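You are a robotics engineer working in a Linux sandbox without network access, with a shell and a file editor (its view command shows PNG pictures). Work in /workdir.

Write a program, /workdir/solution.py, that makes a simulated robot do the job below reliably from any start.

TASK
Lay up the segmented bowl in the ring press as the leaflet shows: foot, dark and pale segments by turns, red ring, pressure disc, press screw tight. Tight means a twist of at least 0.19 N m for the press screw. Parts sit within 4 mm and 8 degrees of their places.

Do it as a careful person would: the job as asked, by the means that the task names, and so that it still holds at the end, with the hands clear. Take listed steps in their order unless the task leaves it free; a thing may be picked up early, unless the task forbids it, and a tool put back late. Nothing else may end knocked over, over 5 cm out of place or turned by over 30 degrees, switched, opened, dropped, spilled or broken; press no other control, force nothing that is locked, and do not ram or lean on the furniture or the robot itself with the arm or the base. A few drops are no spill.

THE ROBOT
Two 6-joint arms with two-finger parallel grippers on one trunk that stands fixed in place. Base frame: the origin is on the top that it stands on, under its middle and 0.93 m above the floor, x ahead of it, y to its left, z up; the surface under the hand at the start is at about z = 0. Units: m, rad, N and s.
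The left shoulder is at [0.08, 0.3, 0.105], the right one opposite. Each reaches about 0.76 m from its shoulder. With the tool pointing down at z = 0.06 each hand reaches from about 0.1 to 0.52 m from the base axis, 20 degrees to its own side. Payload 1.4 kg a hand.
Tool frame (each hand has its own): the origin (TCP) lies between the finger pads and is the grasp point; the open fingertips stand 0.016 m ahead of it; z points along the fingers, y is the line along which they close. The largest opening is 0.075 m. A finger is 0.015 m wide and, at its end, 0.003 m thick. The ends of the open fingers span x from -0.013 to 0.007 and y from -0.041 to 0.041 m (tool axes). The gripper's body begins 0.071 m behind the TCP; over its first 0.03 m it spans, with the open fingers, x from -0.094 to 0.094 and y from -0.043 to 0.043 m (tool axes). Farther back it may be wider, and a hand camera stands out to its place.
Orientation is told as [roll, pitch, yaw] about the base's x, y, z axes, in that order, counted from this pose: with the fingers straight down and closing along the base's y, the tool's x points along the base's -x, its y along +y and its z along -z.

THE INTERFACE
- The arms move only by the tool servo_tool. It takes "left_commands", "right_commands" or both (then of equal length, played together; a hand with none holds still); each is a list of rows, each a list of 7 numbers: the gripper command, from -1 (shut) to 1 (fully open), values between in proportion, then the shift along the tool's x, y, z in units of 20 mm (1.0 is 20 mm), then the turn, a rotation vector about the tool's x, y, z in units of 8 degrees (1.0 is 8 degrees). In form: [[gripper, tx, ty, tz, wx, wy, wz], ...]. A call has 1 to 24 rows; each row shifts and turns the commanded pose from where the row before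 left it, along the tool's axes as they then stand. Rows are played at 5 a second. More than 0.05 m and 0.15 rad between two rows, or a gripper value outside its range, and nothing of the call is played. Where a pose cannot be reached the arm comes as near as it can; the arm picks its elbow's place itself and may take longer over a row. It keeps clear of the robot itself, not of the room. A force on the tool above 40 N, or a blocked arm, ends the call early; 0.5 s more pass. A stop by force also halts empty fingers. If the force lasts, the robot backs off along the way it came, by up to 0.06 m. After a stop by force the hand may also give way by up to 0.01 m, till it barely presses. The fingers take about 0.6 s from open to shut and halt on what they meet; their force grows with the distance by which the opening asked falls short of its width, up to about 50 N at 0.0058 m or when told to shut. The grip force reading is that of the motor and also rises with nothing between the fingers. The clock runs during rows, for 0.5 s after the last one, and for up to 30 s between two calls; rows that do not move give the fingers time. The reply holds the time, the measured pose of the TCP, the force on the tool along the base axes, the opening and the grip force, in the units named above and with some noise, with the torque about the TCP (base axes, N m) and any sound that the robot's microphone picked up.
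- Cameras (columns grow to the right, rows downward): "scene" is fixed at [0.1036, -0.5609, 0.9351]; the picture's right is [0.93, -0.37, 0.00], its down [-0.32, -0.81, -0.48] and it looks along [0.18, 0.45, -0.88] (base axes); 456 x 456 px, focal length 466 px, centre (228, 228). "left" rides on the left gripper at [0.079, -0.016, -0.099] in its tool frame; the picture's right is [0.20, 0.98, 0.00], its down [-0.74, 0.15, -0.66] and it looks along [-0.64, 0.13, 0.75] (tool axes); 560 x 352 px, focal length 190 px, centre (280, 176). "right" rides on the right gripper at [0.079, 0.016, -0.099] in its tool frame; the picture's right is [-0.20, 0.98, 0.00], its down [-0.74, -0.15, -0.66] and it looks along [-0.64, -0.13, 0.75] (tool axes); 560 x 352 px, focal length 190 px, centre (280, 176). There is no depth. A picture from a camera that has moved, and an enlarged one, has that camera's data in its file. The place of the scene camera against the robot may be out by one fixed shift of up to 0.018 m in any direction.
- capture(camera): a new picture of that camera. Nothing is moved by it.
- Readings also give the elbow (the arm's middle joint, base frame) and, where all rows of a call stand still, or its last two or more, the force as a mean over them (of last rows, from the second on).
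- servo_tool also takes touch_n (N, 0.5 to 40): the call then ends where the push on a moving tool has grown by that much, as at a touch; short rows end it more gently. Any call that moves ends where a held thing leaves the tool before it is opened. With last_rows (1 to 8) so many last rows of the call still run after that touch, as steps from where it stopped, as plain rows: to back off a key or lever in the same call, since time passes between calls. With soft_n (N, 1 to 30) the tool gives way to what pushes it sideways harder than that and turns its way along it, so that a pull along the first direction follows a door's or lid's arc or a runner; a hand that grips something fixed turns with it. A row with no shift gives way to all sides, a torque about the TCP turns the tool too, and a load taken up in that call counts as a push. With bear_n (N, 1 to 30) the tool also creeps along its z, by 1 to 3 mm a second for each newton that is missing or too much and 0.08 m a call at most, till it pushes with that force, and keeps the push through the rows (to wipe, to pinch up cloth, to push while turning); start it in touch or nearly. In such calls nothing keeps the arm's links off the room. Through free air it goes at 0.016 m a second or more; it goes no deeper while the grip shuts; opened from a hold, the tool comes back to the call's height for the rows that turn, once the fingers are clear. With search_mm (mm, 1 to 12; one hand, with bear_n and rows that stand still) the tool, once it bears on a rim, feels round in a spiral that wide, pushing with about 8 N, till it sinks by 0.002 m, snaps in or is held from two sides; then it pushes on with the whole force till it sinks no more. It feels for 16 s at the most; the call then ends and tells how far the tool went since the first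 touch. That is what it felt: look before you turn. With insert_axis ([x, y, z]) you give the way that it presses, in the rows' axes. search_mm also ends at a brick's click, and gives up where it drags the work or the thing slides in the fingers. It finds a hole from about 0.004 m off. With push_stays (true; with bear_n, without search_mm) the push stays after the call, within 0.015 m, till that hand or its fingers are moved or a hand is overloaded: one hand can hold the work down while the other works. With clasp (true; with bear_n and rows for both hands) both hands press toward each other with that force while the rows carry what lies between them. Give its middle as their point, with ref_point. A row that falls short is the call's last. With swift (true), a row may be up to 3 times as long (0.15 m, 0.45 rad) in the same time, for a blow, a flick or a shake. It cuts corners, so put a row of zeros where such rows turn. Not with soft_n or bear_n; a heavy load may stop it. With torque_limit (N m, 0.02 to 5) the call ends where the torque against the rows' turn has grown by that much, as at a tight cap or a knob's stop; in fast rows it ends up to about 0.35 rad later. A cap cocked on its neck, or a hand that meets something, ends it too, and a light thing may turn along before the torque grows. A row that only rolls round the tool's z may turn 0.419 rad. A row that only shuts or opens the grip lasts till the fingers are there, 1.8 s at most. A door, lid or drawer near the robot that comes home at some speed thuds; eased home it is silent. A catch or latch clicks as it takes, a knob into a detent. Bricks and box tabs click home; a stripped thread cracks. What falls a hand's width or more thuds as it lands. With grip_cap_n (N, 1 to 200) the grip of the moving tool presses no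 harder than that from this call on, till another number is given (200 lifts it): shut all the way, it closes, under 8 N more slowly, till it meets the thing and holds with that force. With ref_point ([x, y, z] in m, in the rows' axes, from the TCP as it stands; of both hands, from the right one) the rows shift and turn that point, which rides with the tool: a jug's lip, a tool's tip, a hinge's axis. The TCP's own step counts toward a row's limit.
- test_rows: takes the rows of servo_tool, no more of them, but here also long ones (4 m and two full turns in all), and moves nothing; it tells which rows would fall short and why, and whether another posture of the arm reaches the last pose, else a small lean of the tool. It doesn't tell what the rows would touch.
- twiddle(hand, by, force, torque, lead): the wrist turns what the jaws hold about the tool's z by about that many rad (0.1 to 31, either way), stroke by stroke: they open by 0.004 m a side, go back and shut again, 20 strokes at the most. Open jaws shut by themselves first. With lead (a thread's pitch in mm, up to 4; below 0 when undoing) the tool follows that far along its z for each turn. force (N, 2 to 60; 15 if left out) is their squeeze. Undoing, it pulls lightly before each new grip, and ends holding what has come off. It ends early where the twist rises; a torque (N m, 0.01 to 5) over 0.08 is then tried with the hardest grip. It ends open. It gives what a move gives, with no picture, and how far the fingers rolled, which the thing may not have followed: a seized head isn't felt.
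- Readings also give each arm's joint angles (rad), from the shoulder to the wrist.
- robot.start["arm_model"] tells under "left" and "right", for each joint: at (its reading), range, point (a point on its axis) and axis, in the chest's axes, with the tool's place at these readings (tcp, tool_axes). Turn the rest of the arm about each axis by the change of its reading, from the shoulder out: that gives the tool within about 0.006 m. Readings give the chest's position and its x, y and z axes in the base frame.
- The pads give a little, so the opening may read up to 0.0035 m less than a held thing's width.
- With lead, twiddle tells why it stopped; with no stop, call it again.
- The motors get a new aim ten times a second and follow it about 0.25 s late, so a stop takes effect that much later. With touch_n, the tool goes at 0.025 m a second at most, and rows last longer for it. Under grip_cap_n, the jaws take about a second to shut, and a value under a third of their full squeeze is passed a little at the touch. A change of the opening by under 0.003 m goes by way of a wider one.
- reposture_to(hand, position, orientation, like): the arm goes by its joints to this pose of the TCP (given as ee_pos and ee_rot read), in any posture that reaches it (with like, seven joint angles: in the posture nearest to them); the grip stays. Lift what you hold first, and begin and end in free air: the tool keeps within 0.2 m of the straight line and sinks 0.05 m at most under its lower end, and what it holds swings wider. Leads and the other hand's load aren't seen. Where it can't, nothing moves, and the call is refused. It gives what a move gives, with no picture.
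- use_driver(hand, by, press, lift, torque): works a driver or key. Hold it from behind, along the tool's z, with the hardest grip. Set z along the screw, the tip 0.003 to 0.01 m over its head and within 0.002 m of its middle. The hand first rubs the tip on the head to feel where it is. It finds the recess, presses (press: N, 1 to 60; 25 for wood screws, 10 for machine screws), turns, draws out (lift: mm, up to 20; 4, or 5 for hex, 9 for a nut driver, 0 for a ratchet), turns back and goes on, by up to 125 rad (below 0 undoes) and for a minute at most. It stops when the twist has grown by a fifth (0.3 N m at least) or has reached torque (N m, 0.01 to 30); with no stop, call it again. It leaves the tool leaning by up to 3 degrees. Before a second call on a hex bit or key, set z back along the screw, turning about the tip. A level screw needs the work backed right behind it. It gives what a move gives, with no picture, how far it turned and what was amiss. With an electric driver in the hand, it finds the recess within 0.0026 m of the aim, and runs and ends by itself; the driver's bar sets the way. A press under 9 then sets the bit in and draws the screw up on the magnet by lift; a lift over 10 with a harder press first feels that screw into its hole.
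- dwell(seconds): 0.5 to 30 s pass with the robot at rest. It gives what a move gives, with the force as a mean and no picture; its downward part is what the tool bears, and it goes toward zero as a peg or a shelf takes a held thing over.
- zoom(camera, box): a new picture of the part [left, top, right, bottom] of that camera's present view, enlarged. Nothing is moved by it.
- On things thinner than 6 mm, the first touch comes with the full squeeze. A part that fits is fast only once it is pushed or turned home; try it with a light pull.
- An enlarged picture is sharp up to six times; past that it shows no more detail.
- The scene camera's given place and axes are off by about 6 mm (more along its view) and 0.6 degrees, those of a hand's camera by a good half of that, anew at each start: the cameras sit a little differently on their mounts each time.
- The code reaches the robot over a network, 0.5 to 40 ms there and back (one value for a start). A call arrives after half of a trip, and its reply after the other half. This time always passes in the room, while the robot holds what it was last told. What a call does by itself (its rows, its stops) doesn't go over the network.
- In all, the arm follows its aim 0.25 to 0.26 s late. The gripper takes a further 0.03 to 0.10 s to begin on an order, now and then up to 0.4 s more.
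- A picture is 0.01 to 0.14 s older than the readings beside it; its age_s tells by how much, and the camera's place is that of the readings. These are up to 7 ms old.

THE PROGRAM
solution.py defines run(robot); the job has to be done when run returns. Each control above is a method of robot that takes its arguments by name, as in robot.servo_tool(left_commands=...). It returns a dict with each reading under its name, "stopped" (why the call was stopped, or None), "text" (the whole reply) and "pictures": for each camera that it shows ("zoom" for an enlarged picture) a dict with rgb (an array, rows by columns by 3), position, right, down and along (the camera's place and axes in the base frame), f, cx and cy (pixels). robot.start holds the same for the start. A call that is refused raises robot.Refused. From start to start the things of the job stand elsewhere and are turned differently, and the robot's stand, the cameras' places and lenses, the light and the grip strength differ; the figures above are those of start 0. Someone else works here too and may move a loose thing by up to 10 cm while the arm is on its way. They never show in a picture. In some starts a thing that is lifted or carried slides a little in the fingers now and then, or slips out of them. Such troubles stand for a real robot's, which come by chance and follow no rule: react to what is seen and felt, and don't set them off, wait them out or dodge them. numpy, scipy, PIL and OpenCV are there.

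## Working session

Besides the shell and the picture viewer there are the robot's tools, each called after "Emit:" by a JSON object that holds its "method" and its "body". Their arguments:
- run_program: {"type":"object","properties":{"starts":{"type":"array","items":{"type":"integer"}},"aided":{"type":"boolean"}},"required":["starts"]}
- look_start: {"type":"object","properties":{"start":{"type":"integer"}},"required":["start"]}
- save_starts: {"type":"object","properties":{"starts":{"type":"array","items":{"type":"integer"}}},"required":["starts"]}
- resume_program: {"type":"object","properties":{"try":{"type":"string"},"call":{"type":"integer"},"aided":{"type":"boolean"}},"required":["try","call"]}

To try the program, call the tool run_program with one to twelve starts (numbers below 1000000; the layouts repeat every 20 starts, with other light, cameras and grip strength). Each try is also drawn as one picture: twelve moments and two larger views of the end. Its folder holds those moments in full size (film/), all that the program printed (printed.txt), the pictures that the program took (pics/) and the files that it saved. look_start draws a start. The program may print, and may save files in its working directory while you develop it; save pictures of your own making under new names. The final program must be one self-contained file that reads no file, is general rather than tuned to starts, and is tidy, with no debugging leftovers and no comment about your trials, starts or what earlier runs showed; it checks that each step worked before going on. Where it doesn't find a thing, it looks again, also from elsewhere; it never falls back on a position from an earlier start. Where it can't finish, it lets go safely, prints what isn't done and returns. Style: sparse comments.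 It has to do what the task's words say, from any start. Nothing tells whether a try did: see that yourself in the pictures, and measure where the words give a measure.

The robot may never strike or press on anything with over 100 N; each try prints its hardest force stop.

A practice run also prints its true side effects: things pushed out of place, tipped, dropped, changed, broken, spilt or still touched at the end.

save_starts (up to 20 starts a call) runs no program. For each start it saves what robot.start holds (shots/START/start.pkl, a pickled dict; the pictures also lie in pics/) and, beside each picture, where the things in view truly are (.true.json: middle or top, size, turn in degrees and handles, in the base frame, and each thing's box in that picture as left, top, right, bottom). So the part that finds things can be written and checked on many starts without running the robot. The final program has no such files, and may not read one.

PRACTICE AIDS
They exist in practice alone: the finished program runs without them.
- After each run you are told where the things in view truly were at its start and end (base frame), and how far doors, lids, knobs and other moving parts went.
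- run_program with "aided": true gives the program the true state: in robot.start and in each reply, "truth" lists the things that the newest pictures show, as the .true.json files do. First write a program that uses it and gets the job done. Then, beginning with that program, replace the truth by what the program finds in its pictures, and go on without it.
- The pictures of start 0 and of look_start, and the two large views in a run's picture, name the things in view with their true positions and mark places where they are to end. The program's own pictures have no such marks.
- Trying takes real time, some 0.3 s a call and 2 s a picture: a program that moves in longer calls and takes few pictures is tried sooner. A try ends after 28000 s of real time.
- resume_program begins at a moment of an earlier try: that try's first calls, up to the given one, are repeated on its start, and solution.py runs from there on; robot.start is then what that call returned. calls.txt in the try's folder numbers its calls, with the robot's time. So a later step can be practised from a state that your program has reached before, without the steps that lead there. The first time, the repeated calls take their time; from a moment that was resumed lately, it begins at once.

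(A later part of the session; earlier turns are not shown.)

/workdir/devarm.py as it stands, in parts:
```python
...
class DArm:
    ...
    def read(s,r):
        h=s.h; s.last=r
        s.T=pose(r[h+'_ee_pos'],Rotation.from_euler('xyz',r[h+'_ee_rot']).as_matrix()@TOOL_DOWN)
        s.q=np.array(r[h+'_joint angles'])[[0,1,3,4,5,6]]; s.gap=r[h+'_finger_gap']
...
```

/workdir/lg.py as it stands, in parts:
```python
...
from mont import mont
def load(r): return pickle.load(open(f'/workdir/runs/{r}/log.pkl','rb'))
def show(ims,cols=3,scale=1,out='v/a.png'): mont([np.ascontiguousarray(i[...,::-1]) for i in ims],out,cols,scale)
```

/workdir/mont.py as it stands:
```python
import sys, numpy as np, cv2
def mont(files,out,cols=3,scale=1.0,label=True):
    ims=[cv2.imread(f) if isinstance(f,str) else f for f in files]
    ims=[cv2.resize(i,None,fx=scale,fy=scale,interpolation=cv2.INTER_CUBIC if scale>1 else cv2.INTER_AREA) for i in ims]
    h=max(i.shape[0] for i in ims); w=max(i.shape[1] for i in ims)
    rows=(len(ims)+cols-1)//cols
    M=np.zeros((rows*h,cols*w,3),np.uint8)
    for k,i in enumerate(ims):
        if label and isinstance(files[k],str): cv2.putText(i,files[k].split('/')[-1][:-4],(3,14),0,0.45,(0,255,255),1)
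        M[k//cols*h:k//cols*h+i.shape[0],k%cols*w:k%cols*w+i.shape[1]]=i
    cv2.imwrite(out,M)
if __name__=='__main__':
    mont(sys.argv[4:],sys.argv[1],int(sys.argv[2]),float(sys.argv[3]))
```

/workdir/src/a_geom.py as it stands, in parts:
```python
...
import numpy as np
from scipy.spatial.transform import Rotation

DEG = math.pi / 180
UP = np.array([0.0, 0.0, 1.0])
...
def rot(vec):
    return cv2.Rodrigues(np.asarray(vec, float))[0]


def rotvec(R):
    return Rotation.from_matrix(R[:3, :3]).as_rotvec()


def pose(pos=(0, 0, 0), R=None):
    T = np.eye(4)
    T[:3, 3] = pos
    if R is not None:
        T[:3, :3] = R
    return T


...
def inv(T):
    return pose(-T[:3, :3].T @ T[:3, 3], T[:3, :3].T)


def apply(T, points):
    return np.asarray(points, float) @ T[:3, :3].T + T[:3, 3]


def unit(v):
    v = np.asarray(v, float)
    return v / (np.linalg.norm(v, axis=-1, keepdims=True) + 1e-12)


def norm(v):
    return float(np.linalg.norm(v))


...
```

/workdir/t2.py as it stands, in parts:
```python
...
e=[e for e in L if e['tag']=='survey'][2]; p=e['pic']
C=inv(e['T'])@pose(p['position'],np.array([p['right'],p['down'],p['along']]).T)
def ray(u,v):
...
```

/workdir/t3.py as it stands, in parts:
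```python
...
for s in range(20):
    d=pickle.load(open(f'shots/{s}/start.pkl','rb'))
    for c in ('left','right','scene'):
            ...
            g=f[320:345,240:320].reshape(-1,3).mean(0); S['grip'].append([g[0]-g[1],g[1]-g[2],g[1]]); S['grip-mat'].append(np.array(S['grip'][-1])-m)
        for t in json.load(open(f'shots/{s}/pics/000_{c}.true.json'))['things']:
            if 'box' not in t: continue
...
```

View /workdir/v/a.png

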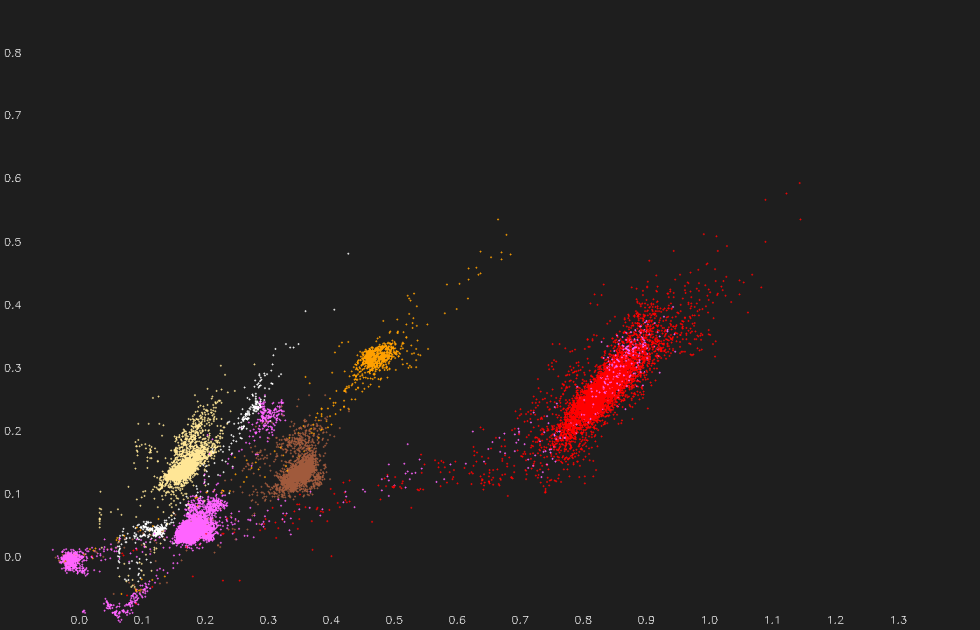

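```bash
cd /workdir; cat > src/b_vision.py <<'E'
# ---------------------------------------------------------------- pictures

# Colours are (log R/G, log G/B) after white balance. Per material: hue, its
# spread (degrees), and the range of saturation.
MATERIALS = {
    "maple": (64, 7, 0.19, 0.40),
    "walnut": (36, 6, 0.28, 0.44),
    "foot": (43, 5, 0.48, 0.80),
    "red": (23, 6, 0.62, 1.40),
    "hub": (56, 5, 0.30, 0.55),
    "fence": (-139, 14, 0.30, 1.20),
}
MAT_COLOUR = np.array([-0.075, 0.06], np.float32)


def chroma(rgb):
    light = np.log(rgb + np.float32(4))
    return light[..., :2] - light[..., 1:]


def likeness(colour, material):
    hue, spread, low, high = MATERIALS[material]
    c, s = math.cos(hue * DEG), math.sin(hue * DEG)
    along = np.maximum(c * colour[..., 0] + s * colour[..., 1], 1e-3)
    across = (c * colour[..., 1] - s * colour[..., 0]) / (along * spread * DEG + 0.006)
    beyond = np.log(along / np.clip(along, low, high)) / 0.13
    return np.exp(-0.5 * (across ** 2 + beyond ** 2))


def colour_cast(rgb):
    """The camera's colour cast, told by the green mat; None if too little of it shows."""
    small = cv2.resize(rgb, None, fx=0.25, fy=0.25, interpolation=cv2.INTER_AREA).astype(np.float32)
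    colour = chroma(small)[(small[..., 1] > 70) & (small[..., 1] < 190)]
    centre = MAT_COLOUR
    for radius in (0.07, 0.045, 0.03):
        near = colour[np.linalg.norm(colour - centre, axis=1) < radius]
        if len(near) < 200:
            return None
        centre = np.median(near, axis=0)
    return centre - MAT_COLOUR


class View:
    """A picture with the pose of its camera."""

    def __init__(self, picture, camera, cast):
        self.rgb = cv2.GaussianBlur(picture["rgb"].astype(np.float32), (0, 0), 0.7)
        self.size = np.array(self.rgb.shape[1::-1])
        self.f = picture["f"]
        self.centre = np.array([picture["cx"] - 0.5, picture["cy"] - 0.5])
        self.camera = camera
        self.cast = cast
        self.hand = []

    def pixels(self, local):
        return local[..., :2] * (self.f / np.maximum(local[..., 2:], 1e-3)) + self.centre

    def project(self, points):
        return self.pixels(apply(inv(self.camera), points))

    def on_plane(self, pixels, z):
        flat = (np.asarray(pixels, float) - self.centre) / self.f
        rays = np.concatenate([flat, np.ones_like(flat[..., :1])], axis=-1) @ self.camera[:3, :3].T
        reach = (z - self.camera[2, 3]) / np.minimum(rays[..., 2:], -1e-3)
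        return self.camera[:3, 3] + rays * reach

    def inside(self, pixels, border=2):
        return ((pixels > border) & (pixels < self.size - 1 - border)).all(axis=-1)

    def sample(self, pixels):
        pixels = pixels.astype(np.float32)
        return cv2.remap(self.rgb, pixels[..., 0], pixels[..., 1], cv2.INTER_LINEAR,
                         borderMode=cv2.BORDER_REPLICATE)

    def likeness(self, rgb, material):
        return likeness(chroma(rgb) - self.cast, material)


def camera_of(picture):
    axes = np.array([picture["right"], picture["down"], picture["along"]], float).T
    return pose(picture["position"], Rotation.from_matrix(axes).as_matrix())


# ---------------------------------------------------------------- shapes

def ngon(apothem, sides, phase=0.0):
    angle = phase + (np.arange(sides) + 0.5) * 2 * math.pi / sides
    return apothem / math.cos(math.pi / sides) * np.c_[np.cos(angle), np.sin(angle)]


class Shape:
    """The edges of a thing that show in pictures, and the convex solids that hide what is behind it."""

    def __init__(self, material=None, step=0.002):
        self.material = material
        self.step = step
        self.samples = np.zeros((0, 14))
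        self.solids = []
        self.corners = np.zeros((0, 3))

    def edge(self, a, b, face1, face2, smooth=False, tinted=True):
        """An edge between two faces; a smooth one shows only as outline."""
        a, b = np.array(a, float), np.array(b, float)
        count = max(1, round(norm(b - a) / self.step))
        points = a + np.outer((np.arange(count) + 0.5) / count, b - a)
        rest = np.r_[unit(b - a), unit(face1), unit(face2), smooth, tinted]
        self.samples = np.vstack([self.samples, np.c_[points, np.tile(rest, (count, 1))]])

    def loop(self, outline, z, facing=1, outward=1, tinted=True):
        for a, b in zip(outline, np.roll(outline, -1, axis=0)):
            side = outward * np.array([b[1] - a[1], a[0] - b[0], 0])
            self.edge((*a, z), (*b, z), side, facing * UP, tinted=tinted)

    def solid(self, corners):
        planes = np.unique(ConvexHull(corners).equations.round(6), axis=0)
        self.solids.append(planes)
        self.corners = np.vstack([self.corners, corners])

    def prism(self, outline, z0, z1, smooth=False, top=True, bottom=True, walls=True, tinted=True):
        if top:
            self.loop(outline, z1, 1, tinted=tinted)
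        if bottom:
            self.loop(outline, z0, -1, tinted=tinted)
        along = np.roll(outline, -1, axis=0) - outline
        faces = np.c_[along[:, 1], -along[:, 0], 0 * along[:, 0]]
        if walls:
            for i, p in enumerate(outline):
                self.edge((*p, z0), (*p, z1), faces[i - 1], faces[i], smooth, tinted)
        coarse = outline[::max(1, len(outline) // 12)]
        self.solid(np.array([(*p, z) for p in coarse for z in (z0, z1)]))
        return self

    def hides(self, eye, points, grow):
        """Which of the points (in the shape's frame) are hidden from the eye."""
        hidden = np.zeros(len(points), bool)
        for planes in self.solids:
            at_eye = planes[:, :3] @ eye + planes[:, 3] - grow
            at_point = points @ planes[:, :3].T + planes[:, 3] - grow
            cross = at_eye / (at_eye - at_point + 1e-12)
            enter = np.where(at_eye > 0, np.where(at_point > 0, 2, cross), 0).max(axis=1)
            leave = np.where((at_eye <= 0) & (at_point > 0), cross, 1).min(axis=1)
            hidden |= enter < leave
        return hidden


def hidden_by(view, points, others, grow=0.0007):
    """Which points are hidden by the hand or by other (shape, pose) pairs."""
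    hidden = np.zeros(len(points), bool)
    for shape, T in [*view.hand, *others]:
        back = inv(T)
        hidden |= shape.hides(apply(back, view.camera[:3, 3]), apply(back, points), grow)
    return hidden


class Edges:
    """The edges found in a picture near those that a shape at a given pose would show."""

    def __init__(self, view, shape, T, others, reach):
        eye = apply(inv(T), view.camera[:3, 3])
        rows = shape.samples
        sight = unit(eye - rows[:, :3])
        facing = np.c_[(sight * rows[:, 6:9]).sum(1), (sight * rows[:, 9:12]).sum(1)]
        outline = (facing > 0).sum(1) == 1
        crease = (facing > 0.13).all(1) & (rows[:, 12] == 0)
        to_camera = inv(view.camera) @ T
        local = apply(to_camera, rows[:, :3])
        keep = (outline | crease) & view.inside(view.pixels(local), 4) & (local[:, 2] > 0.02)
        keep[keep] = ~hidden_by(view, apply(T, rows[keep, :3]), others)
        if len(shape.solids) > 1:
            keep[keep] = ~shape.hides(eye, rows[keep, :3], -0.0004)
        rows, local, outline = rows[keep], local[keep], outline[keep]
        self.count = len(rows)
        if self.count < 8:
            self.count = 0
            return
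        self.points, self.outline, self.reach = rows[:, :3], outline, reach
        self.pixels = view.pixels(local)
        R = to_camera[:3, :3]
        tangent = unit(view.pixels(local + 1e-4 * rows[:, 3:6] @ R.T) - self.pixels)
        outward = view.pixels(local + 1e-4 * (rows[:, 6:9] + rows[:, 9:12]) @ R.T) - self.pixels
        normal = tangent[:, ::-1] * (1, -1)
        self.normal = normal * np.where((normal * outward).sum(1) < 0, -1, 1)[:, None]
        pull = np.c_[self.normal, -(self.normal * local[:, :2]).sum(1) / local[:, 2]] * view.f / local[:, 2:]
        pull = pull @ R
        self.slope = np.c_[pull, np.cross(self.points, pull)]

        steps = np.arange(-reach - 3, reach + 4)
        line = self.pixels[:, None] + steps[None, :, None] * self.normal[:, None]
        profile = sum(view.sample(line + k * tangent[:, None]) for k in (-1.5, 0, 1.5)) / 3
        contrast = np.linalg.norm(profile[:, 2:] - profile[:, :-2], axis=2)
        before, here, after = contrast[:, 1:-3], contrast[:, 2:-2], contrast[:, 3:-1]
        relative = here / (profile[:, 3:-3].mean(2) + 40)
        self.weight = np.where((here > before) & (here >= after), relative ** 2 / (relative ** 2 + 0.07 ** 2), 0)
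        self.offset = steps[3:-3] + np.clip(0.5 * (after - before) / (2 * here - before - after + 1e-6), -0.5, 0.5)
        if shape.material:
            like = view.likeness(profile, shape.material) ** 0.3
            inner, outer = np.maximum(like[:, :-6], like[:, 1:-5]), like[:, 6:]
            fits = np.where(outline[:, None], inner * (1 - 0.35 * outer), 0.7 * np.minimum(inner, outer))
            self.weight = self.weight * np.where(rows[:, 13:] > 0, 0.12 + 0.88 * fits, 0.8)

    def support(self, shifts, width):
        """Each sample's best evidence near the given shift, and where that lies."""
        near = self.weight * np.exp(-0.5 * ((self.offset - shifts[:, None]) / width) ** 2)
        best = near.argmax(axis=1)
        index = np.arange(self.count)
        return near[index, best], self.offset[index, best]

    def search(self, mean, root, tries=1500):
        """The pose change, drawn from the prior, that puts most samples on edges."""
        table = cv2.GaussianBlur(cv2.dilate(self.weight.astype(np.float32), np.ones((1, 3))), (5, 1), 1.0)
        table = np.pad(table, ((0, 0), (1, 1)))
        some = np.arange(0, self.count, max(1, self.count // 90))
        gain = (self.slope[some] @ root).astype(np.float32)
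        start = (self.slope[some] @ mean + self.reach + 1.5).astype(np.float32)
        rng = np.random.default_rng(0)
        draws = rng.standard_normal((tries, 6), np.float32)
        draws[0] = 0
        for spread in (0.4, 0.15, None):
            cell = np.clip(draws @ gain.T + start, 0, table.shape[1] - 1).astype(int)
            score = table[some, cell].mean(axis=1) - 0.002 * (draws ** 2).sum(axis=1)
            best = draws[np.argsort(-score)[:12]]
            if spread:
                draws = np.repeat(best, tries // 24, axis=0)
                draws = np.vstack([best, draws + spread * rng.standard_normal(draws.shape, np.float32)])
        return mean + root @ best[0]


def twist_of(T):
    return np.r_[T[:3, 3], rotvec(T)]


def from_twist(twist):
    return pose(twist[:3], rot(twist[3:]))


def spread(shifts, turns, axes=np.eye(3)):
    """Root of a pose covariance: deviations along (mm) and about (degrees) the given axes."""
    root = np.zeros((6, 6))
    root[:3, :3] = axes * (np.ones(3) * shifts * 1e-3)
    root[3:, 3:] = axes * (np.ones(3) * turns * DEG)
    return root


class Fit:
    """Pose of a shape in a picture, from a guess with a spread (in the shape's frame).

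    `score` is the mean evidence of the edge samples, `cover` the share of them that lie on an edge.
    """

    def __init__(self, view, shape, guess, root, others=(), reaches=(12, 5, 3), start=None):
        self.T = guess if start is None else start
        self.score = self.cover = 0.0
        self.count = 0
        self.covariance = root @ root.T
        prior = np.linalg.inv(self.covariance)
        for stage, reach in enumerate(reaches):
            edges = Edges(view, shape, self.T, others, reach)
            if not edges.count:
                self.score = self.cover = self.count = 0
                return
            home = twist_of(inv(self.T) @ guess)
            step = np.zeros(6)
            if reach > 6:
                step = edges.search(home if stage == 0 and start is None else step, root / (1 + 2 * stage))
            gain = min(1.0, 120 / edges.count) * 2.0
            for width in (2.0, 1.4, 1.0, 0.8) if reach > 3 else (1.0, 0.8, 0.7):
                weight, target = edges.support(edges.slope @ step, width)
                weighted = edges.slope.T * (weight * gain)
                information = weighted @ edges.slope + prior
                step = np.linalg.solve(information, weighted @ target + prior @ home)
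            self.T = self.T @ from_twist(step)
        weight, _ = edges.support(edges.slope @ step, 0.9)
        self.score, self.cover, self.count = float(weight.mean()), float((weight > 0.15).mean()), edges.count
        self.covariance = np.linalg.inv(information)
E
sed -i 's/^from scipy.spatial.transform import Rotation/from scipy.spatial import ConvexHull\nfrom scipy.spatial.transform import Rotation/' src/a_geom.py
cat > dv.py <<'E'
import glob,pickle,time,json
from mont import mont
exec(open('/workdir/src/a_geom.py').read())
for _f in sorted(glob.glob('/workdir/src/[b-y]*.py')): exec(compile(open(_f).read(),_f,'exec'))
np.set_printoptions(precision=2,suppress=True,linewidth=170)
def load(r): return pickle.load(open(f'/workdir/runs/{r}/log.pkl','rb'))
def show(ims,cols=3,scale=1,out='/workdir/v/a.png'): mont([np.ascontiguousarray(i[...,::-1]) for i in ims],out,cols,scale)
def draw(view,items,k=2,others=(),im=None,col=(0,255,0),text=None):
    if im is None: im=cv2.resize(np.clip(view.rgb,0,255).astype(np.uint8),None,fx=k,fy=k,interpolation=cv2.INTER_CUBIC)
    for sh,T in items:
        e=Edges(view,sh,T,others,3)
        if not e.count: continue
        w,_=e.support(np.zeros(e.count),0.9)
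        for p,ww in zip(e.pixels,w):
            cv2.circle(im,tuple(np.round(((p+0.5)*k-0.5)*16).astype(int)),14,col if ww>0.15 else (255,0,255),-1,cv2.LINE_AA,4)
    if text: cv2.putText(im,text,(4,im.shape[0]-8),0,0.5,(255,255,0),1,cv2.LINE_AA)
    return im
def mmdeg(T): t=twist_of(T); return np.r_[t[:3]*1000,t[3:]/DEG]
E
cat > t4.py <<'E'
from dv import *
ims=[]
cols=dict(maple=(255,255,0),walnut=(0,0,255),foot=(255,128,0),red=(255,0,0),hub=(0,255,255),fence=(0,255,0))
for s in (0,3,6):
    L=load('006_start%d'%s)['log']
    for h in ('left','right'): print(h,[ (colour_cast(e['pic']['rgb'])*1000).round().astype(int).tolist() if colour_cast(e['pic']['rgb']) is not None else None for e in L if e.get('hand')==h][::2])
    E=[e for e in L if e['tag']=='survey']
    for e in [E[1],E[-2]]+[e for e in L if e['tag']=='scene']:
        v=View(e['pic'],camera_of(e['pic']),colour_cast(e['pic']['rgb']))
        im=e['pic']['rgb']//2
        for m,c in cols.items(): im[v.likeness(v.rgb,m)>0.2]=c
        ims.append(im)
show(ims,3,1)
E
python3 t4.py
```

```text
left [[14, -6], [14, -8], [10, -9], [10, -10], [17, -14], [15, -23], [12, -14], [8, -12], [15, -16], [29, -28], [13, -8], [10, -12], [19, -16]]
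right [[5, -6], [5, -5], [18, -9], [29, -10], [23, -15], [25, -12], [29, -26], [16, -15], [10, -13], [18, -15], [17, -10], [15, -13], [12, -12]]
left [[7, -20], [7, -21], [7, -29], [7, -30]]
right [[-1, 5], [0, 5], [8, 0], [17, -2], [14, -15], [17, -19], [16, -19], [4, -7], [2, -6], [12, -14], [7, -6], [2, -6], [8, -4]]
left [[-3, -10], [-4, -12], [0, -17]]
right [[-8, -10], [-8, -10], [-4, -11], [1, -21], [6, -23], [9, -23], [2, -28], [-6, -20], [-5, -20], [6, -28], [-3, -19], [-6, -19], [-4, -17]]
```

View /workdir/v/a.png

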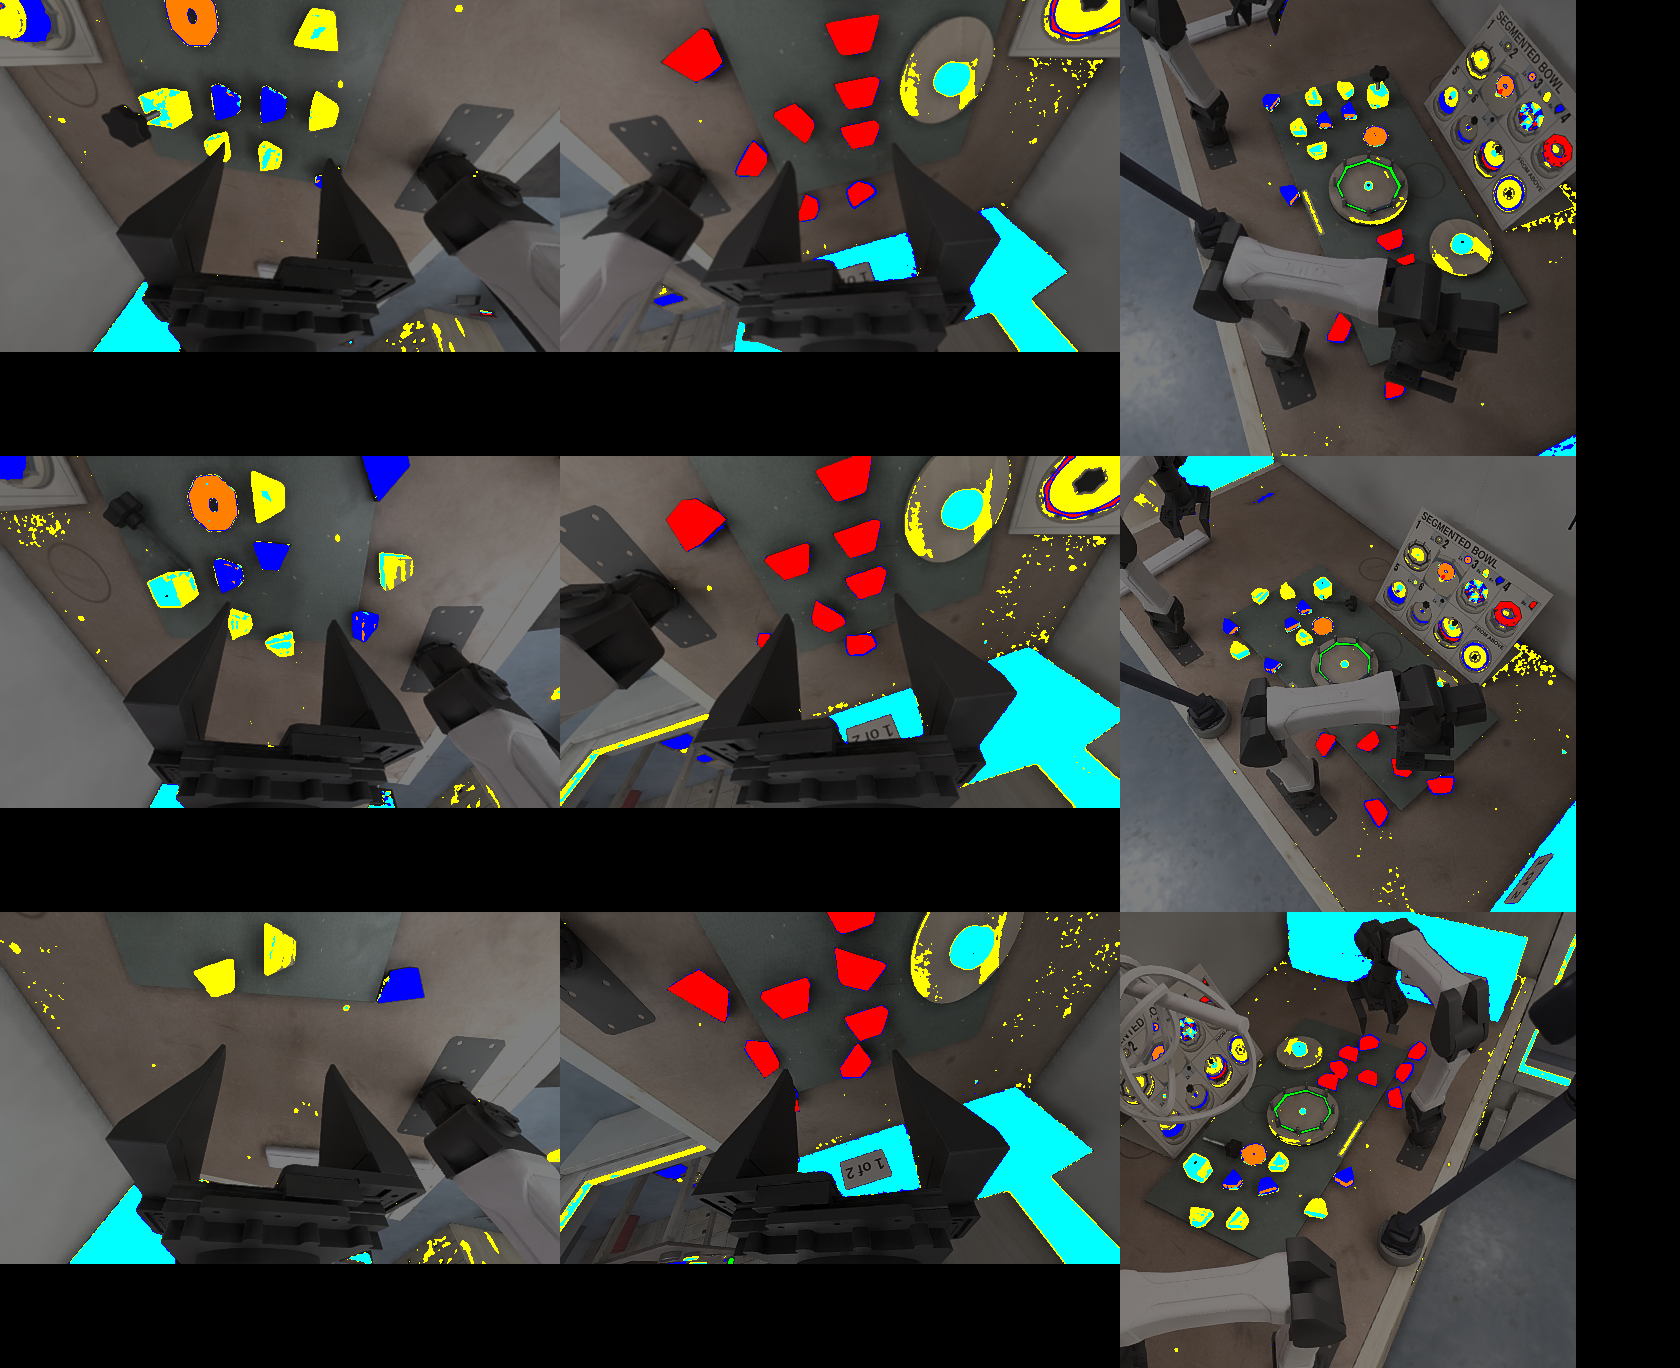

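```bash
cd /workdir; cat > t5.py <<'E'
from dv import *
import collections
def segment(inner,outer,h=0.025,gap=0.0,material=None):
    k=math.tan(22.5*DEG); m=(inner+outer)/2
    o=np.array([(-(inner*k-gap),inner-m),((inner*k-gap),inner-m),(outer*k-gap,outer-m),(-(outer*k-gap),outer-m)])
    return Shape(material).prism(o,-h/2,h/2)
SH={'walnut':segment(.029,.062,material='walnut'),'maple':segment(.029,.062,material='maple'),'red':segment(.042,.074,material='red')}
PX=collections.defaultdict(list); ims=[]; out=[]
t0=time.time(); n=0
for s in range(20):
    d=pickle.load(open(f'shots/{s}/start.pkl','rb'))
    for c in ('left','right'):
        p=d['pictures'][c]; cast=colour_cast(p['rgb'])
        if cast is None: print('nocast',s,c); continue
        v=View(p,camera_of(p),cast)
        for t in json.load(open(f'shots/{s}/pics/000_{c}.true.json'))['things']:
            m=t['name'].split()[0]
            if 'box' not in t or m not in SH or t['tilt']: continue
            l,tp,r,bt=t['box']
            if tp<3 or bt>140: continue
            best=None
            for fl in (0,180):
                T=pose(t['centre'],rot([0,0,(t['yaw']+fl)*DEG]))
                uv=v.project(apply(T,SH[m].corners)); cur=(uv.min(0)+uv.max(0))/2
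                T[:3,3]+=v.on_plane([(l+r)/2,(tp+bt)/2],.025)-v.on_plane(cur,.025)
                f=Fit(v,SH[m],T,spread(3,4)); n+=1
                if best is None or f.score>best.score: best=f; bfl=fl
            out.append((m,bfl,best.score,best.cover))
            if best.cover>0.6:
                mask=np.zeros(p['rgb'].shape[:2],np.uint8); cv2.fillConvexPoly(mask,cv2.convexHull(v.project(apply(best.T,SH[m].corners)).round().astype(np.int32)),1)
                mask=cv2.erode(mask,np.ones((5,5)))
                g=np.exp(np.array([cast[0],0,-cast[1]]))
                PX[m].append((v.rgb[mask>0]/g)[::5])
            if len(ims)<32 and (n//2)%3==0:
                im=draw(v,[(SH[m],best.T)],2); u,w=int(l+r),int(tp+bt); im=np.pad(im,((100,100),(100,100),(0,0)))[w:w+200,u:u+200].copy(); cv2.putText(im,'%.2f %.2f %d'%(best.score,best.cover,bfl),(3,195),0,.45,(255,255,0)); ims.append(im)
print((time.time()-t0)/n,n)
for m in SH:
    print(m,collections.Counter(o[1] for o in out if o[0]==m),np.percentile([o[2:] for o in out if o[0]==m],[0,10,50,100],axis=0).T)
    X=np.vstack(PX[m])
    for off in (4,14,25):
        L=np.log(X+off); a=L[:,0]-L[:,1]; b=L[:,1]-L[:,2]
        print('  ',off,'sat',np.percentile(np.hypot(a,b),[.5,5,50,95,99.5]),'hue',np.percentile(np.arctan2(b,a)/DEG,[.5,5,50,95,99.5]))
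show(ims,8,1)
E
python3 t5.py
```

```text
0.007574001403704082 146
walnut Counter({0: 17}) [[0.15 0.46 0.74 0.78]
 [0.24 0.64 0.91 0.97]]
   4 sat [0.24 0.31 0.35 0.39 0.42] hue [30.28 31.88 34.81 42.58 45.28]
   14 sat [0.2  0.27 0.31 0.34 0.35] hue [29.68 31.24 34.11 41.45 44.29]
   25 sat [0.17 0.23 0.28 0.31 0.32] hue [29.14 30.7  33.51 40.55 43.5 ]
maple Counter({0: 11}) [[0.69 0.75 0.82 0.96]
 [0.94 0.95 0.99 1.  ]]
   4 sat [0.19 0.21 0.24 0.3  0.35] hue [58.19 59.35 62.8  68.3  70.45]
   14 sat [0.18 0.2  0.22 0.28 0.31] hue [57.9  59.1  62.6  68.15 70.25]
   25 sat [0.17 0.19 0.21 0.25 0.28] hue [57.63 58.85 62.4  67.97 70.07]
red Counter({0: 44, 180: 1}) [[0.21 0.76 0.85 0.92]
 [0.24 0.9  0.96 1.  ]]
   4 sat [0.6  0.75 0.83 0.91 0.97] hue [17.99 20.2  22.98 25.84 27.77]
   14 sat [0.49 0.67 0.75 0.81 0.84] hue [16.95 19.15 21.81 24.19 25.69]
   25 sat [0.41 0.58 0.69 0.73 0.75] hue [16.02 18.29 20.81 22.96 24.34]
```

View /workdir/v/a.png

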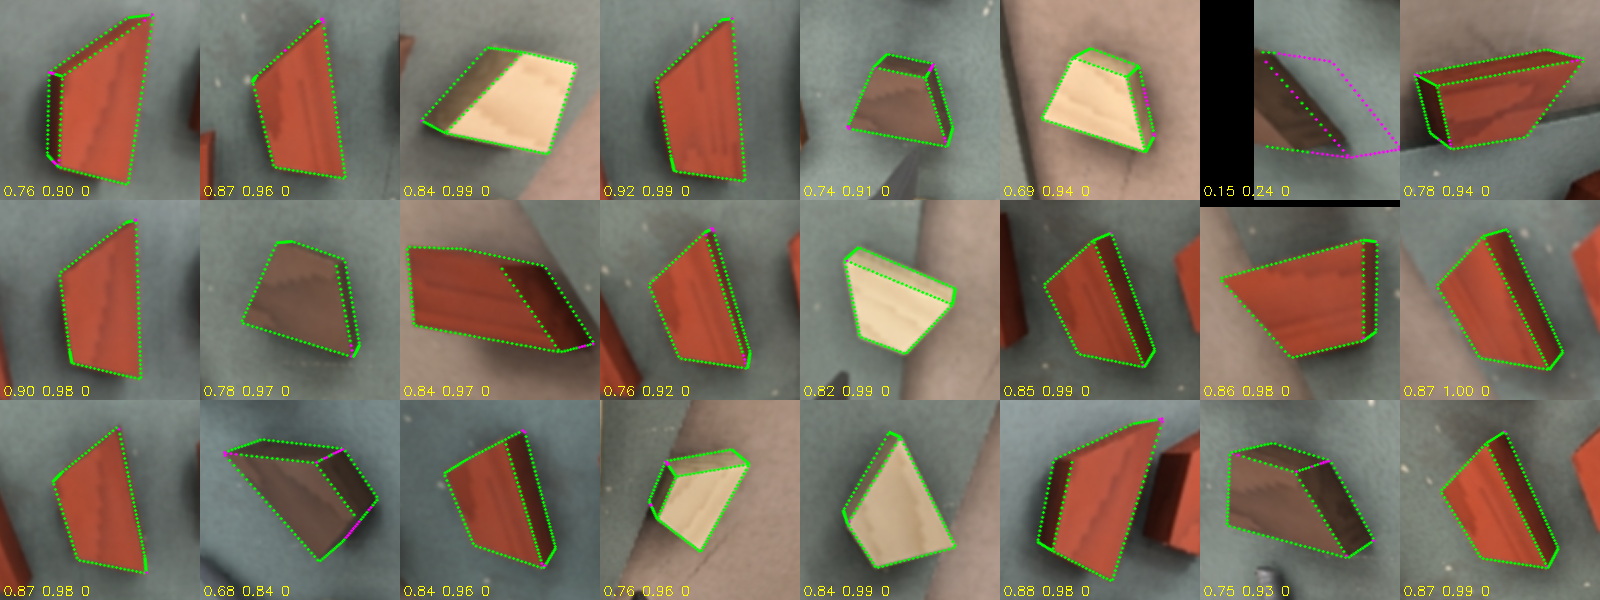

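```bash
cd /workdir; sed -i 's/light = np.log(rgb + np.float32(4))/light = np.log(rgb + np.float32(14))/; s/"maple": (64, 7, 0.19, 0.40)/"maple": (64, 7, 0.18, 0.36)/; s/"walnut": (36, 6, 0.28, 0.44)/"walnut": (36, 6, 0.24, 0.38)/; s/"foot": (43, 5, 0.48, 0.80)/"foot": (43, 5, 0.44, 0.70)/; s/"red": (23, 6, 0.62, 1.40)/"red": (22, 6, 0.52, 1.20)/; s/"hub": (56, 5, 0.30, 0.55)/"hub": (56, 5, 0.28, 0.50)/; s/"fence": (-139, 14, 0.30, 1.20)/"fence": (-139, 14, 0.26, 1.20)/; s/np.array(\[-0.075, 0.06\]/np.array([-0.07, 0.056]/' src/b_vision.py
python3 -c "
from dv import *
M=cv2.imread('runs/004_start2/big.png')[...,::-1]
g=lambda i:(255*(i/255.)**0.7).astype(np.uint8)
show([g(M[1000:1160,1300:1640]),g(M[1190:1460,1360:1680])],2,3)
"
```

```text
(no output)
```

View /workdir/v/a.png

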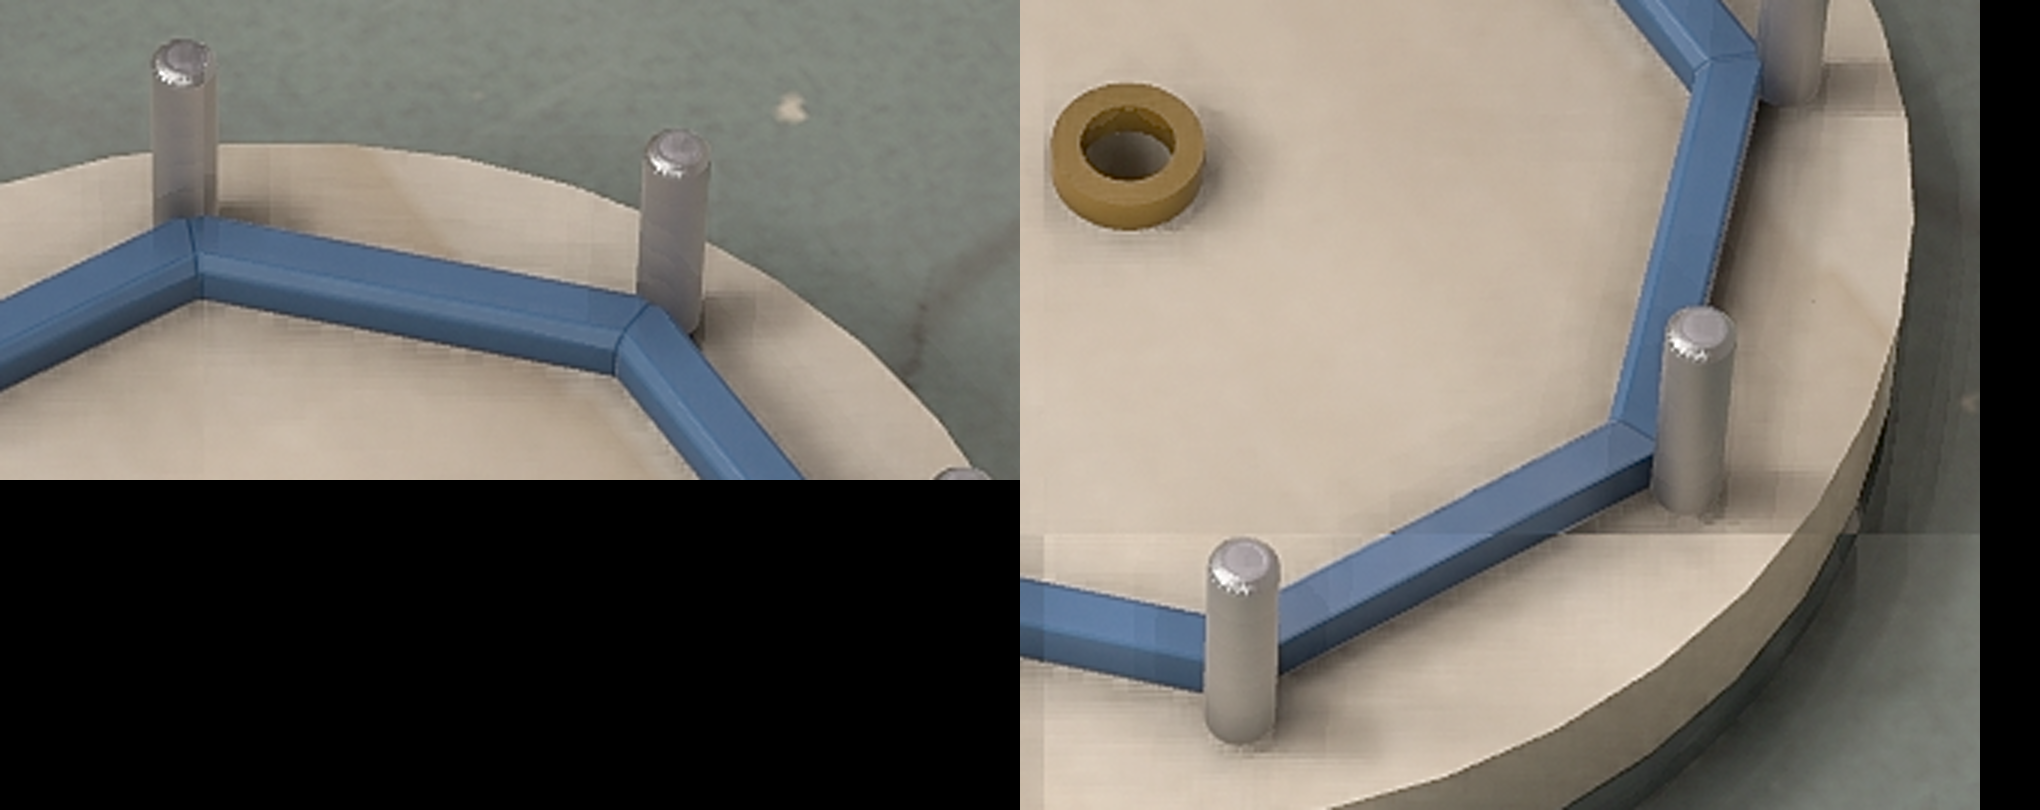

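```bash
cd /workdir; cat >> dv.py <<'E'
from scipy.spatial import cKDTree
def bundle(make,p,obs,sig,iters=6,verbose=True):
    """obs: list of dict(view,T,root,T0,others). sig: prior sd per param (m)"""
    keys=[k for k in p if sig.get(k,0.003)>0]; p0=dict(p)
    for it in range(iters):
        sh=make(p); tree=cKDTree(sh.samples[:,:3]+1e-5*sh.samples[:,6:9])
        D=[]
        for k in keys:
            s2=make({**p,k:p[k]+1e-7}); D.append((s2.samples[:,:3]-sh.samples[:,:3])/1e-7)
        D=np.array(D)
        H=np.diag([1/sig.get(k,0.003)**2 for k in keys]); g=H@np.array([p0[k]-p[k] for k in keys]); sc=[]
        for o in obs:
            f=Fit(o['view'],sh,o.get('T0',o['T']),o['root'],o.get('others',()),reaches=(5,3),start=o['T']); o['T']=f.T; o['fit']=f; sc.append(f.score)
            if f.cover<0.4: continue
            e=Edges(o['view'],sh,f.T,o.get('others',()),5)
            idx=tree.query(e.points)[1]
            Jp=np.einsum('kni,ni->nk',D[:,idx],e.slope[:,:3])
            w,t=e.support(np.zeros(e.count),max(1.0,3-it*0.6)); w=w*2
            A=e.slope.T*w@e.slope+np.linalg.inv(o['root']@o['root'].T); B=e.slope.T*w@Jp
            H+=Jp.T*w@Jp-B.T@np.linalg.solve(A,B); g+=Jp.T*w@t-B.T@np.linalg.solve(A,e.slope.T*w@t+np.linalg.inv(o['root']@o['root'].T)@twist_of(inv(f.T)@o.get('T0',f.T)))
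        dp=np.linalg.solve(H,g); p={**p,**{k:p[k]+d for k,d in zip(keys,dp)}}
    sd=np.sqrt(np.diag(np.linalg.inv(H)))
    if verbose: print('score %.3f'%np.mean(sc),' '.join('%s=%.2f(%.2f)'%(k,p[k]*1e3,s*1e3) for k,s in zip(keys,sd)))
    return p
E
cat > t6.py <<'E'
from dv import *
def press(p):
    s=Shape('fence',0.003)
    s.prism(ngon(p['R']*math.cos(math.pi/32),32,p['ph']*100),p['zb'],0,bottom=False,walls=False,tinted=False)
    oi,oc,oo=ngon(p['ai'],8),ngon(p['ac'],8),ngon(p['ao'],8)
    s.loop(oo,p['h']); 
    for i in range(8):
        n=np.r_[unit(oo[i]+oo[i-1]),0]
        s.edge((*oo[i-1],0),(*oo[i],0),n,-UP)
        s.edge((*oi[i-1],0),(*oi[i],0),-n,-UP)
        s.edge((*oi[i-1],p['hc']),(*oi[i],p['hc']),-n,UP-n)
        s.edge((*oc[i-1],p['h']),(*oc[i],p['h']),UP,UP-n)
        s.solid(np.array([(*o[j],z) for j in (i-1,i) for o,z in ((oi,0),(oi,p['hc']),(oc,p['h']),(oo,p['h']),(oo,0))]))
        c=unit(oo[i])*p['pr']
        s.prism(ngon(p['pd'],16)+c,0,0.027,smooth=True,bottom=False,top=False,tinted=False)
        s.prism(ngon(p['pd']-0.0005,16)+c,0.027,p['ph2'],bottom=False,walls=False,tinted=False)
    s.prism(ngon(p['bo'],16),0,p['bh'],smooth=True,tinted=False)
    s.loop(ngon(p['bi'],16),p['bh'],outward=-1,tinted=False)
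    return s
p=dict(R=.092,ph=0.000982,zb=-.018,ai=.0635,ac=.065,ao=.0695,h=.006,hc=.0045,pr=.079,pd=.004,ph2=.030,bo=.009,bh=.005,bi=.0052)
if __name__=='__main__':
  sh=press(p); obs=[]
  for s in (0,1,3,6):
    L=load('006_start%d'%s)['log']; first=True
    for e in L:
        if e['tag'] in('press','pressz') or (e['tag']=='scenez' and first):
            if e['tag']=='scenez': first=False
            cast=colour_cast(e['pic']['rgb']); v=View(e['pic'],camera_of(e['pic']),np.zeros(2) if cast is None else cast)
            blue=np.argwhere(v.likeness(v.rgb,'fence')>0.5)[:,::-1]
            P=v.on_plane(blue,0.045)[:,:2]; P=P[np.linalg.norm(P-[0.35,{0:0,1:0,3:-.1,6:-.2}[s]],axis=1)<0.12]
            c=np.linalg.lstsq(np.c_[2*P,np.ones(len(P))],(P**2).sum(1),rcond=None)[0][:2]
            if e['tag']!='scenez':
                hand=Shape()
                for sg in(1,-1): hand.solid(np.array([(.008,0,.017),(-.01,0,.017),(.008,.004,.017),(-.01,.004,.017),(.02,0,-.06),(-.06,0,-.06),(.02,.04,-.05),(-.06,.04,-.05)])*[1,sg,1]+[0,sg*0.0375,0])
                v.hand=[(hand,e['T'])]
            f=max((Fit(v,sh,pose([*c,0.042],rot([0,0,y*DEG])),spread(3,2),reaches=(16,8,3)) for y in (-10,0,10)),key=lambda f:f.score)
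            f=Fit(v,sh,f.T,spread(5,5))
            obs.append(dict(view=v,T=f.T,root=spread(10,10),e=e,s=s))
  p=bundle(press,p,obs,dict(R=0,zb=0,ph=0.0005),8); p=bundle(press,p,obs,dict(R=0,zb=0,ph=0.0005),5)
  sh=press(p)
  for o in obs:
    if o['e']['tag']!='pressz' and o['s'] in (0,1): print(o['s'],o['e'].get('hand','scene'),mmdeg(o['T']),'%.2f'%o['fit'].score, o['e'].get('q'))
  pickle.dump((p,[dict(T=o['T'],e={k:v for k,v in o['e'].items() if k!='pic'},s=o['s'],score=o['fit'].score,cam=o['view'].camera) for o in obs]),open('v/press.pkl','wb'))
  show([draw(o['view'],[(sh,o['T'])],2)[:704] for o in (obs[0],obs[4])],2,0.9)
E
python3 t6.py
```

```text
score 0.609 ph=0.97(0.01) ai=62.47(0.00) ac=64.03(0.01) ao=69.77(0.01) h=6.79(0.01) hc=4.98(0.02) pr=78.41(0.01) pd=3.88(0.00) ph2=30.82(0.02) bo=8.89(0.01) bh=4.79(0.02) bi=5.35(0.01)
score 0.609 ph=0.96(0.01) ai=62.47(0.00) ac=64.03(0.01) ao=69.77(0.01) h=6.79(0.01) hc=5.00(0.02) pr=78.41(0.01) pd=3.89(0.00) ph2=30.83(0.02) bo=8.89(0.01) bh=4.78(0.02) bi=5.35(0.01)
0 scene [371.94 -15.31  36.4   -0.09   0.11  -0.38] 0.64 None
0 left [358.72 -19.2   45.02  -1.7   -0.54   3.85] 0.57 [0.8  0.68 0.85 1.46 1.57 0.01]
0 left [362.15 -19.03  44.54  -1.76  -0.57   4.7 ] 0.57 [0.73 0.66 0.92 1.49 1.57 0.78]
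0 left [366.45 -15.61  44.08  -1.69  -0.74   4.85] 0.60 [0.69 0.57 1.06 1.5  1.57 1.63]
0 left [366.13 -16.3   43.45  -1.97  -1.34   3.92] 0.62 [0.69 0.56 1.22 1.38 1.57 1.64]
0 left [361.01 -18.23  44.58  -1.5   -0.83   2.76] 0.56 [0.73 0.55 1.21 1.38 1.57 0.72]
0 left [358.11 -17.55  43.67  -1.59  -0.95   2.93] 0.51 [0.81 0.55 1.22 1.37 1.57 0.  ]
0 left [355.35 -15.67  44.43  -1.7   -0.94   2.35] 0.53 [ 0.88  0.54  1.24  1.36  1.57 -0.79]
0 left [356.11 -13.49  45.44  -1.75  -0.96   2.84] 0.60 [ 0.91  0.55  1.22  1.37  1.57 -1.64]
0 left [354.93 -17.13  46.13  -2.63  -0.73   4.3 ] 0.59 [ 0.93  0.35  1.34  1.2   1.59 -1.46]
0 left [362.95 -15.5   47.13  -1.9   -0.42   5.22] 0.52 [ 0.8   0.35  1.27  1.43  1.58 -0.01]
0 right [352.35  -1.06  43.28   2.48   1.64  -0.59] 0.58 [0.81 0.71 0.77 1.51 1.56 0.02]
0 right [352.44  -3.4   44.16   2.61   1.32  -0.57] 0.57 [ 0.87  0.66  0.92  1.49  1.58 -0.8 ]
0 right [350.51  -6.71  42.8    2.34   1.69  -0.8 ] 0.58 [ 0.9   0.57  1.07  1.5   1.57 -1.65]
0 right [350.92  -5.11  41.96   2.52   1.56  -1.19] 0.59 [ 0.92  0.56  1.2   1.38  1.57 -1.65]
0 right [353.81  -6.64  43.17   2.47   1.56  -2.24] 0.54 [ 0.89  0.54  1.23  1.37  1.57 -0.71]
0 right [356.57  -6.64  44.06   2.35   1.45  -1.58] 0.54 [0.8  0.55 1.21 1.38 1.57 0.  ]
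0 right [358.03  -7.66  45.08   2.55   1.12  -1.81] 0.55 [0.72 0.55 1.23 1.37 1.57 0.79]
0 right [358.23  -8.67  45.99   2.56   1.06  -2.17] 0.56 [0.69 0.55 1.22 1.37 1.57 1.63]
0 right [356.68  -5.37  47.25   2.85   1.12  -0.74] 0.56 [0.69 0.34 1.37 1.18 1.55 1.48]
0 right [354.48  -2.99  44.98   2.63   1.3   -0.33] 0.52 [ 0.79  0.35  1.26  1.43  1.57 -0.01]
1 scene [346.85 -14.58  38.23   0.06   0.5   -0.04] 0.65 None
1 left [362.47  -6.6   42.78  -0.71   0.67   0.66] 0.57 [0.81 0.68 0.81 1.49 1.56 0.01]
1 left [359.77  -7.36  43.36  -0.89   0.71   0.69] 0.58 [0.73 0.68 0.91 1.49 1.56 0.78]
1 left [357.4   -8.91  43.    -0.82   0.36   0.71] 0.61 [0.7  0.58 1.06 1.5  1.57 1.64]
1 left [358.82  -8.24  43.3   -0.9    0.23   0.53] 0.61 [0.7  0.55 1.22 1.37 1.57 1.64]
1 left [358.37  -7.65  42.98  -0.7    0.61   0.16] 0.56 [0.72 0.55 1.22 1.37 1.57 0.72]
1 left [360.19  -7.43  42.72  -0.66   0.64   0.25] 0.54 [0.8  0.55 1.22 1.37 1.57 0.  ]
1 left [361.41  -8.69  42.63  -0.49   0.91   0.25] 0.57 [ 0.89  0.55  1.23  1.37  1.57 -0.79]
1 left [361.56 -10.77  42.39  -0.37   0.95   0.24] 0.60 [ 0.91  0.55  1.22  1.37  1.57 -1.64]
1 left [362.28 -11.23  43.39  -0.6    0.97   0.35] 0.59 [ 0.92  0.35  1.33  1.2   1.59 -1.47]
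1 left [361.89  -6.17  42.1   -0.82   0.84   0.74] 0.52 [ 0.81  0.35  1.27  1.44  1.58 -0.  ]
1 right [364.08 -15.02  43.96  -1.63   0.54   1.77] 0.62 [0.8  0.68 0.84 1.47 1.57 0.01]
1 right [362.04 -13.67  44.12  -1.37   0.52   2.1 ] 0.61 [ 0.87  0.68  0.88  1.5   1.57 -0.79]
1 right [362.31 -14.51  43.36  -1.22   1.     2.27] 0.63 [ 0.91  0.58  1.05  1.51  1.58 -1.64]
1 right [363.34 -13.94  43.33  -1.13   1.02   2.  ] 0.63 [ 0.91  0.56  1.21  1.38  1.58 -1.64]
1 right [362.28 -13.03  43.21  -1.19   0.78   1.58] 0.59 [ 0.88  0.55  1.22  1.37  1.57 -0.72]
1 right [361.49 -12.27  43.21  -1.45   0.8    1.74] 0.58 [0.8  0.55 1.22 1.37 1.57 0.  ]
1 right [361.48 -11.65  42.42  -1.36   1.03   1.88] 0.58 [0.72 0.54 1.24 1.37 1.57 0.79]
1 right [361.99 -11.79  42.83  -1.4    1.32   1.89] 0.60 [0.7  0.55 1.22 1.37 1.57 1.64]
1 right [362.46 -14.44  41.52  -1.7    1.04   1.76] 0.60 [0.68 0.35 1.35 1.19 1.55 1.47]
1 right [359.49 -12.33  41.47  -1.47   0.7    2.19] 0.55 [0.81 0.34 1.27 1.43 1.57 0.  ]
```

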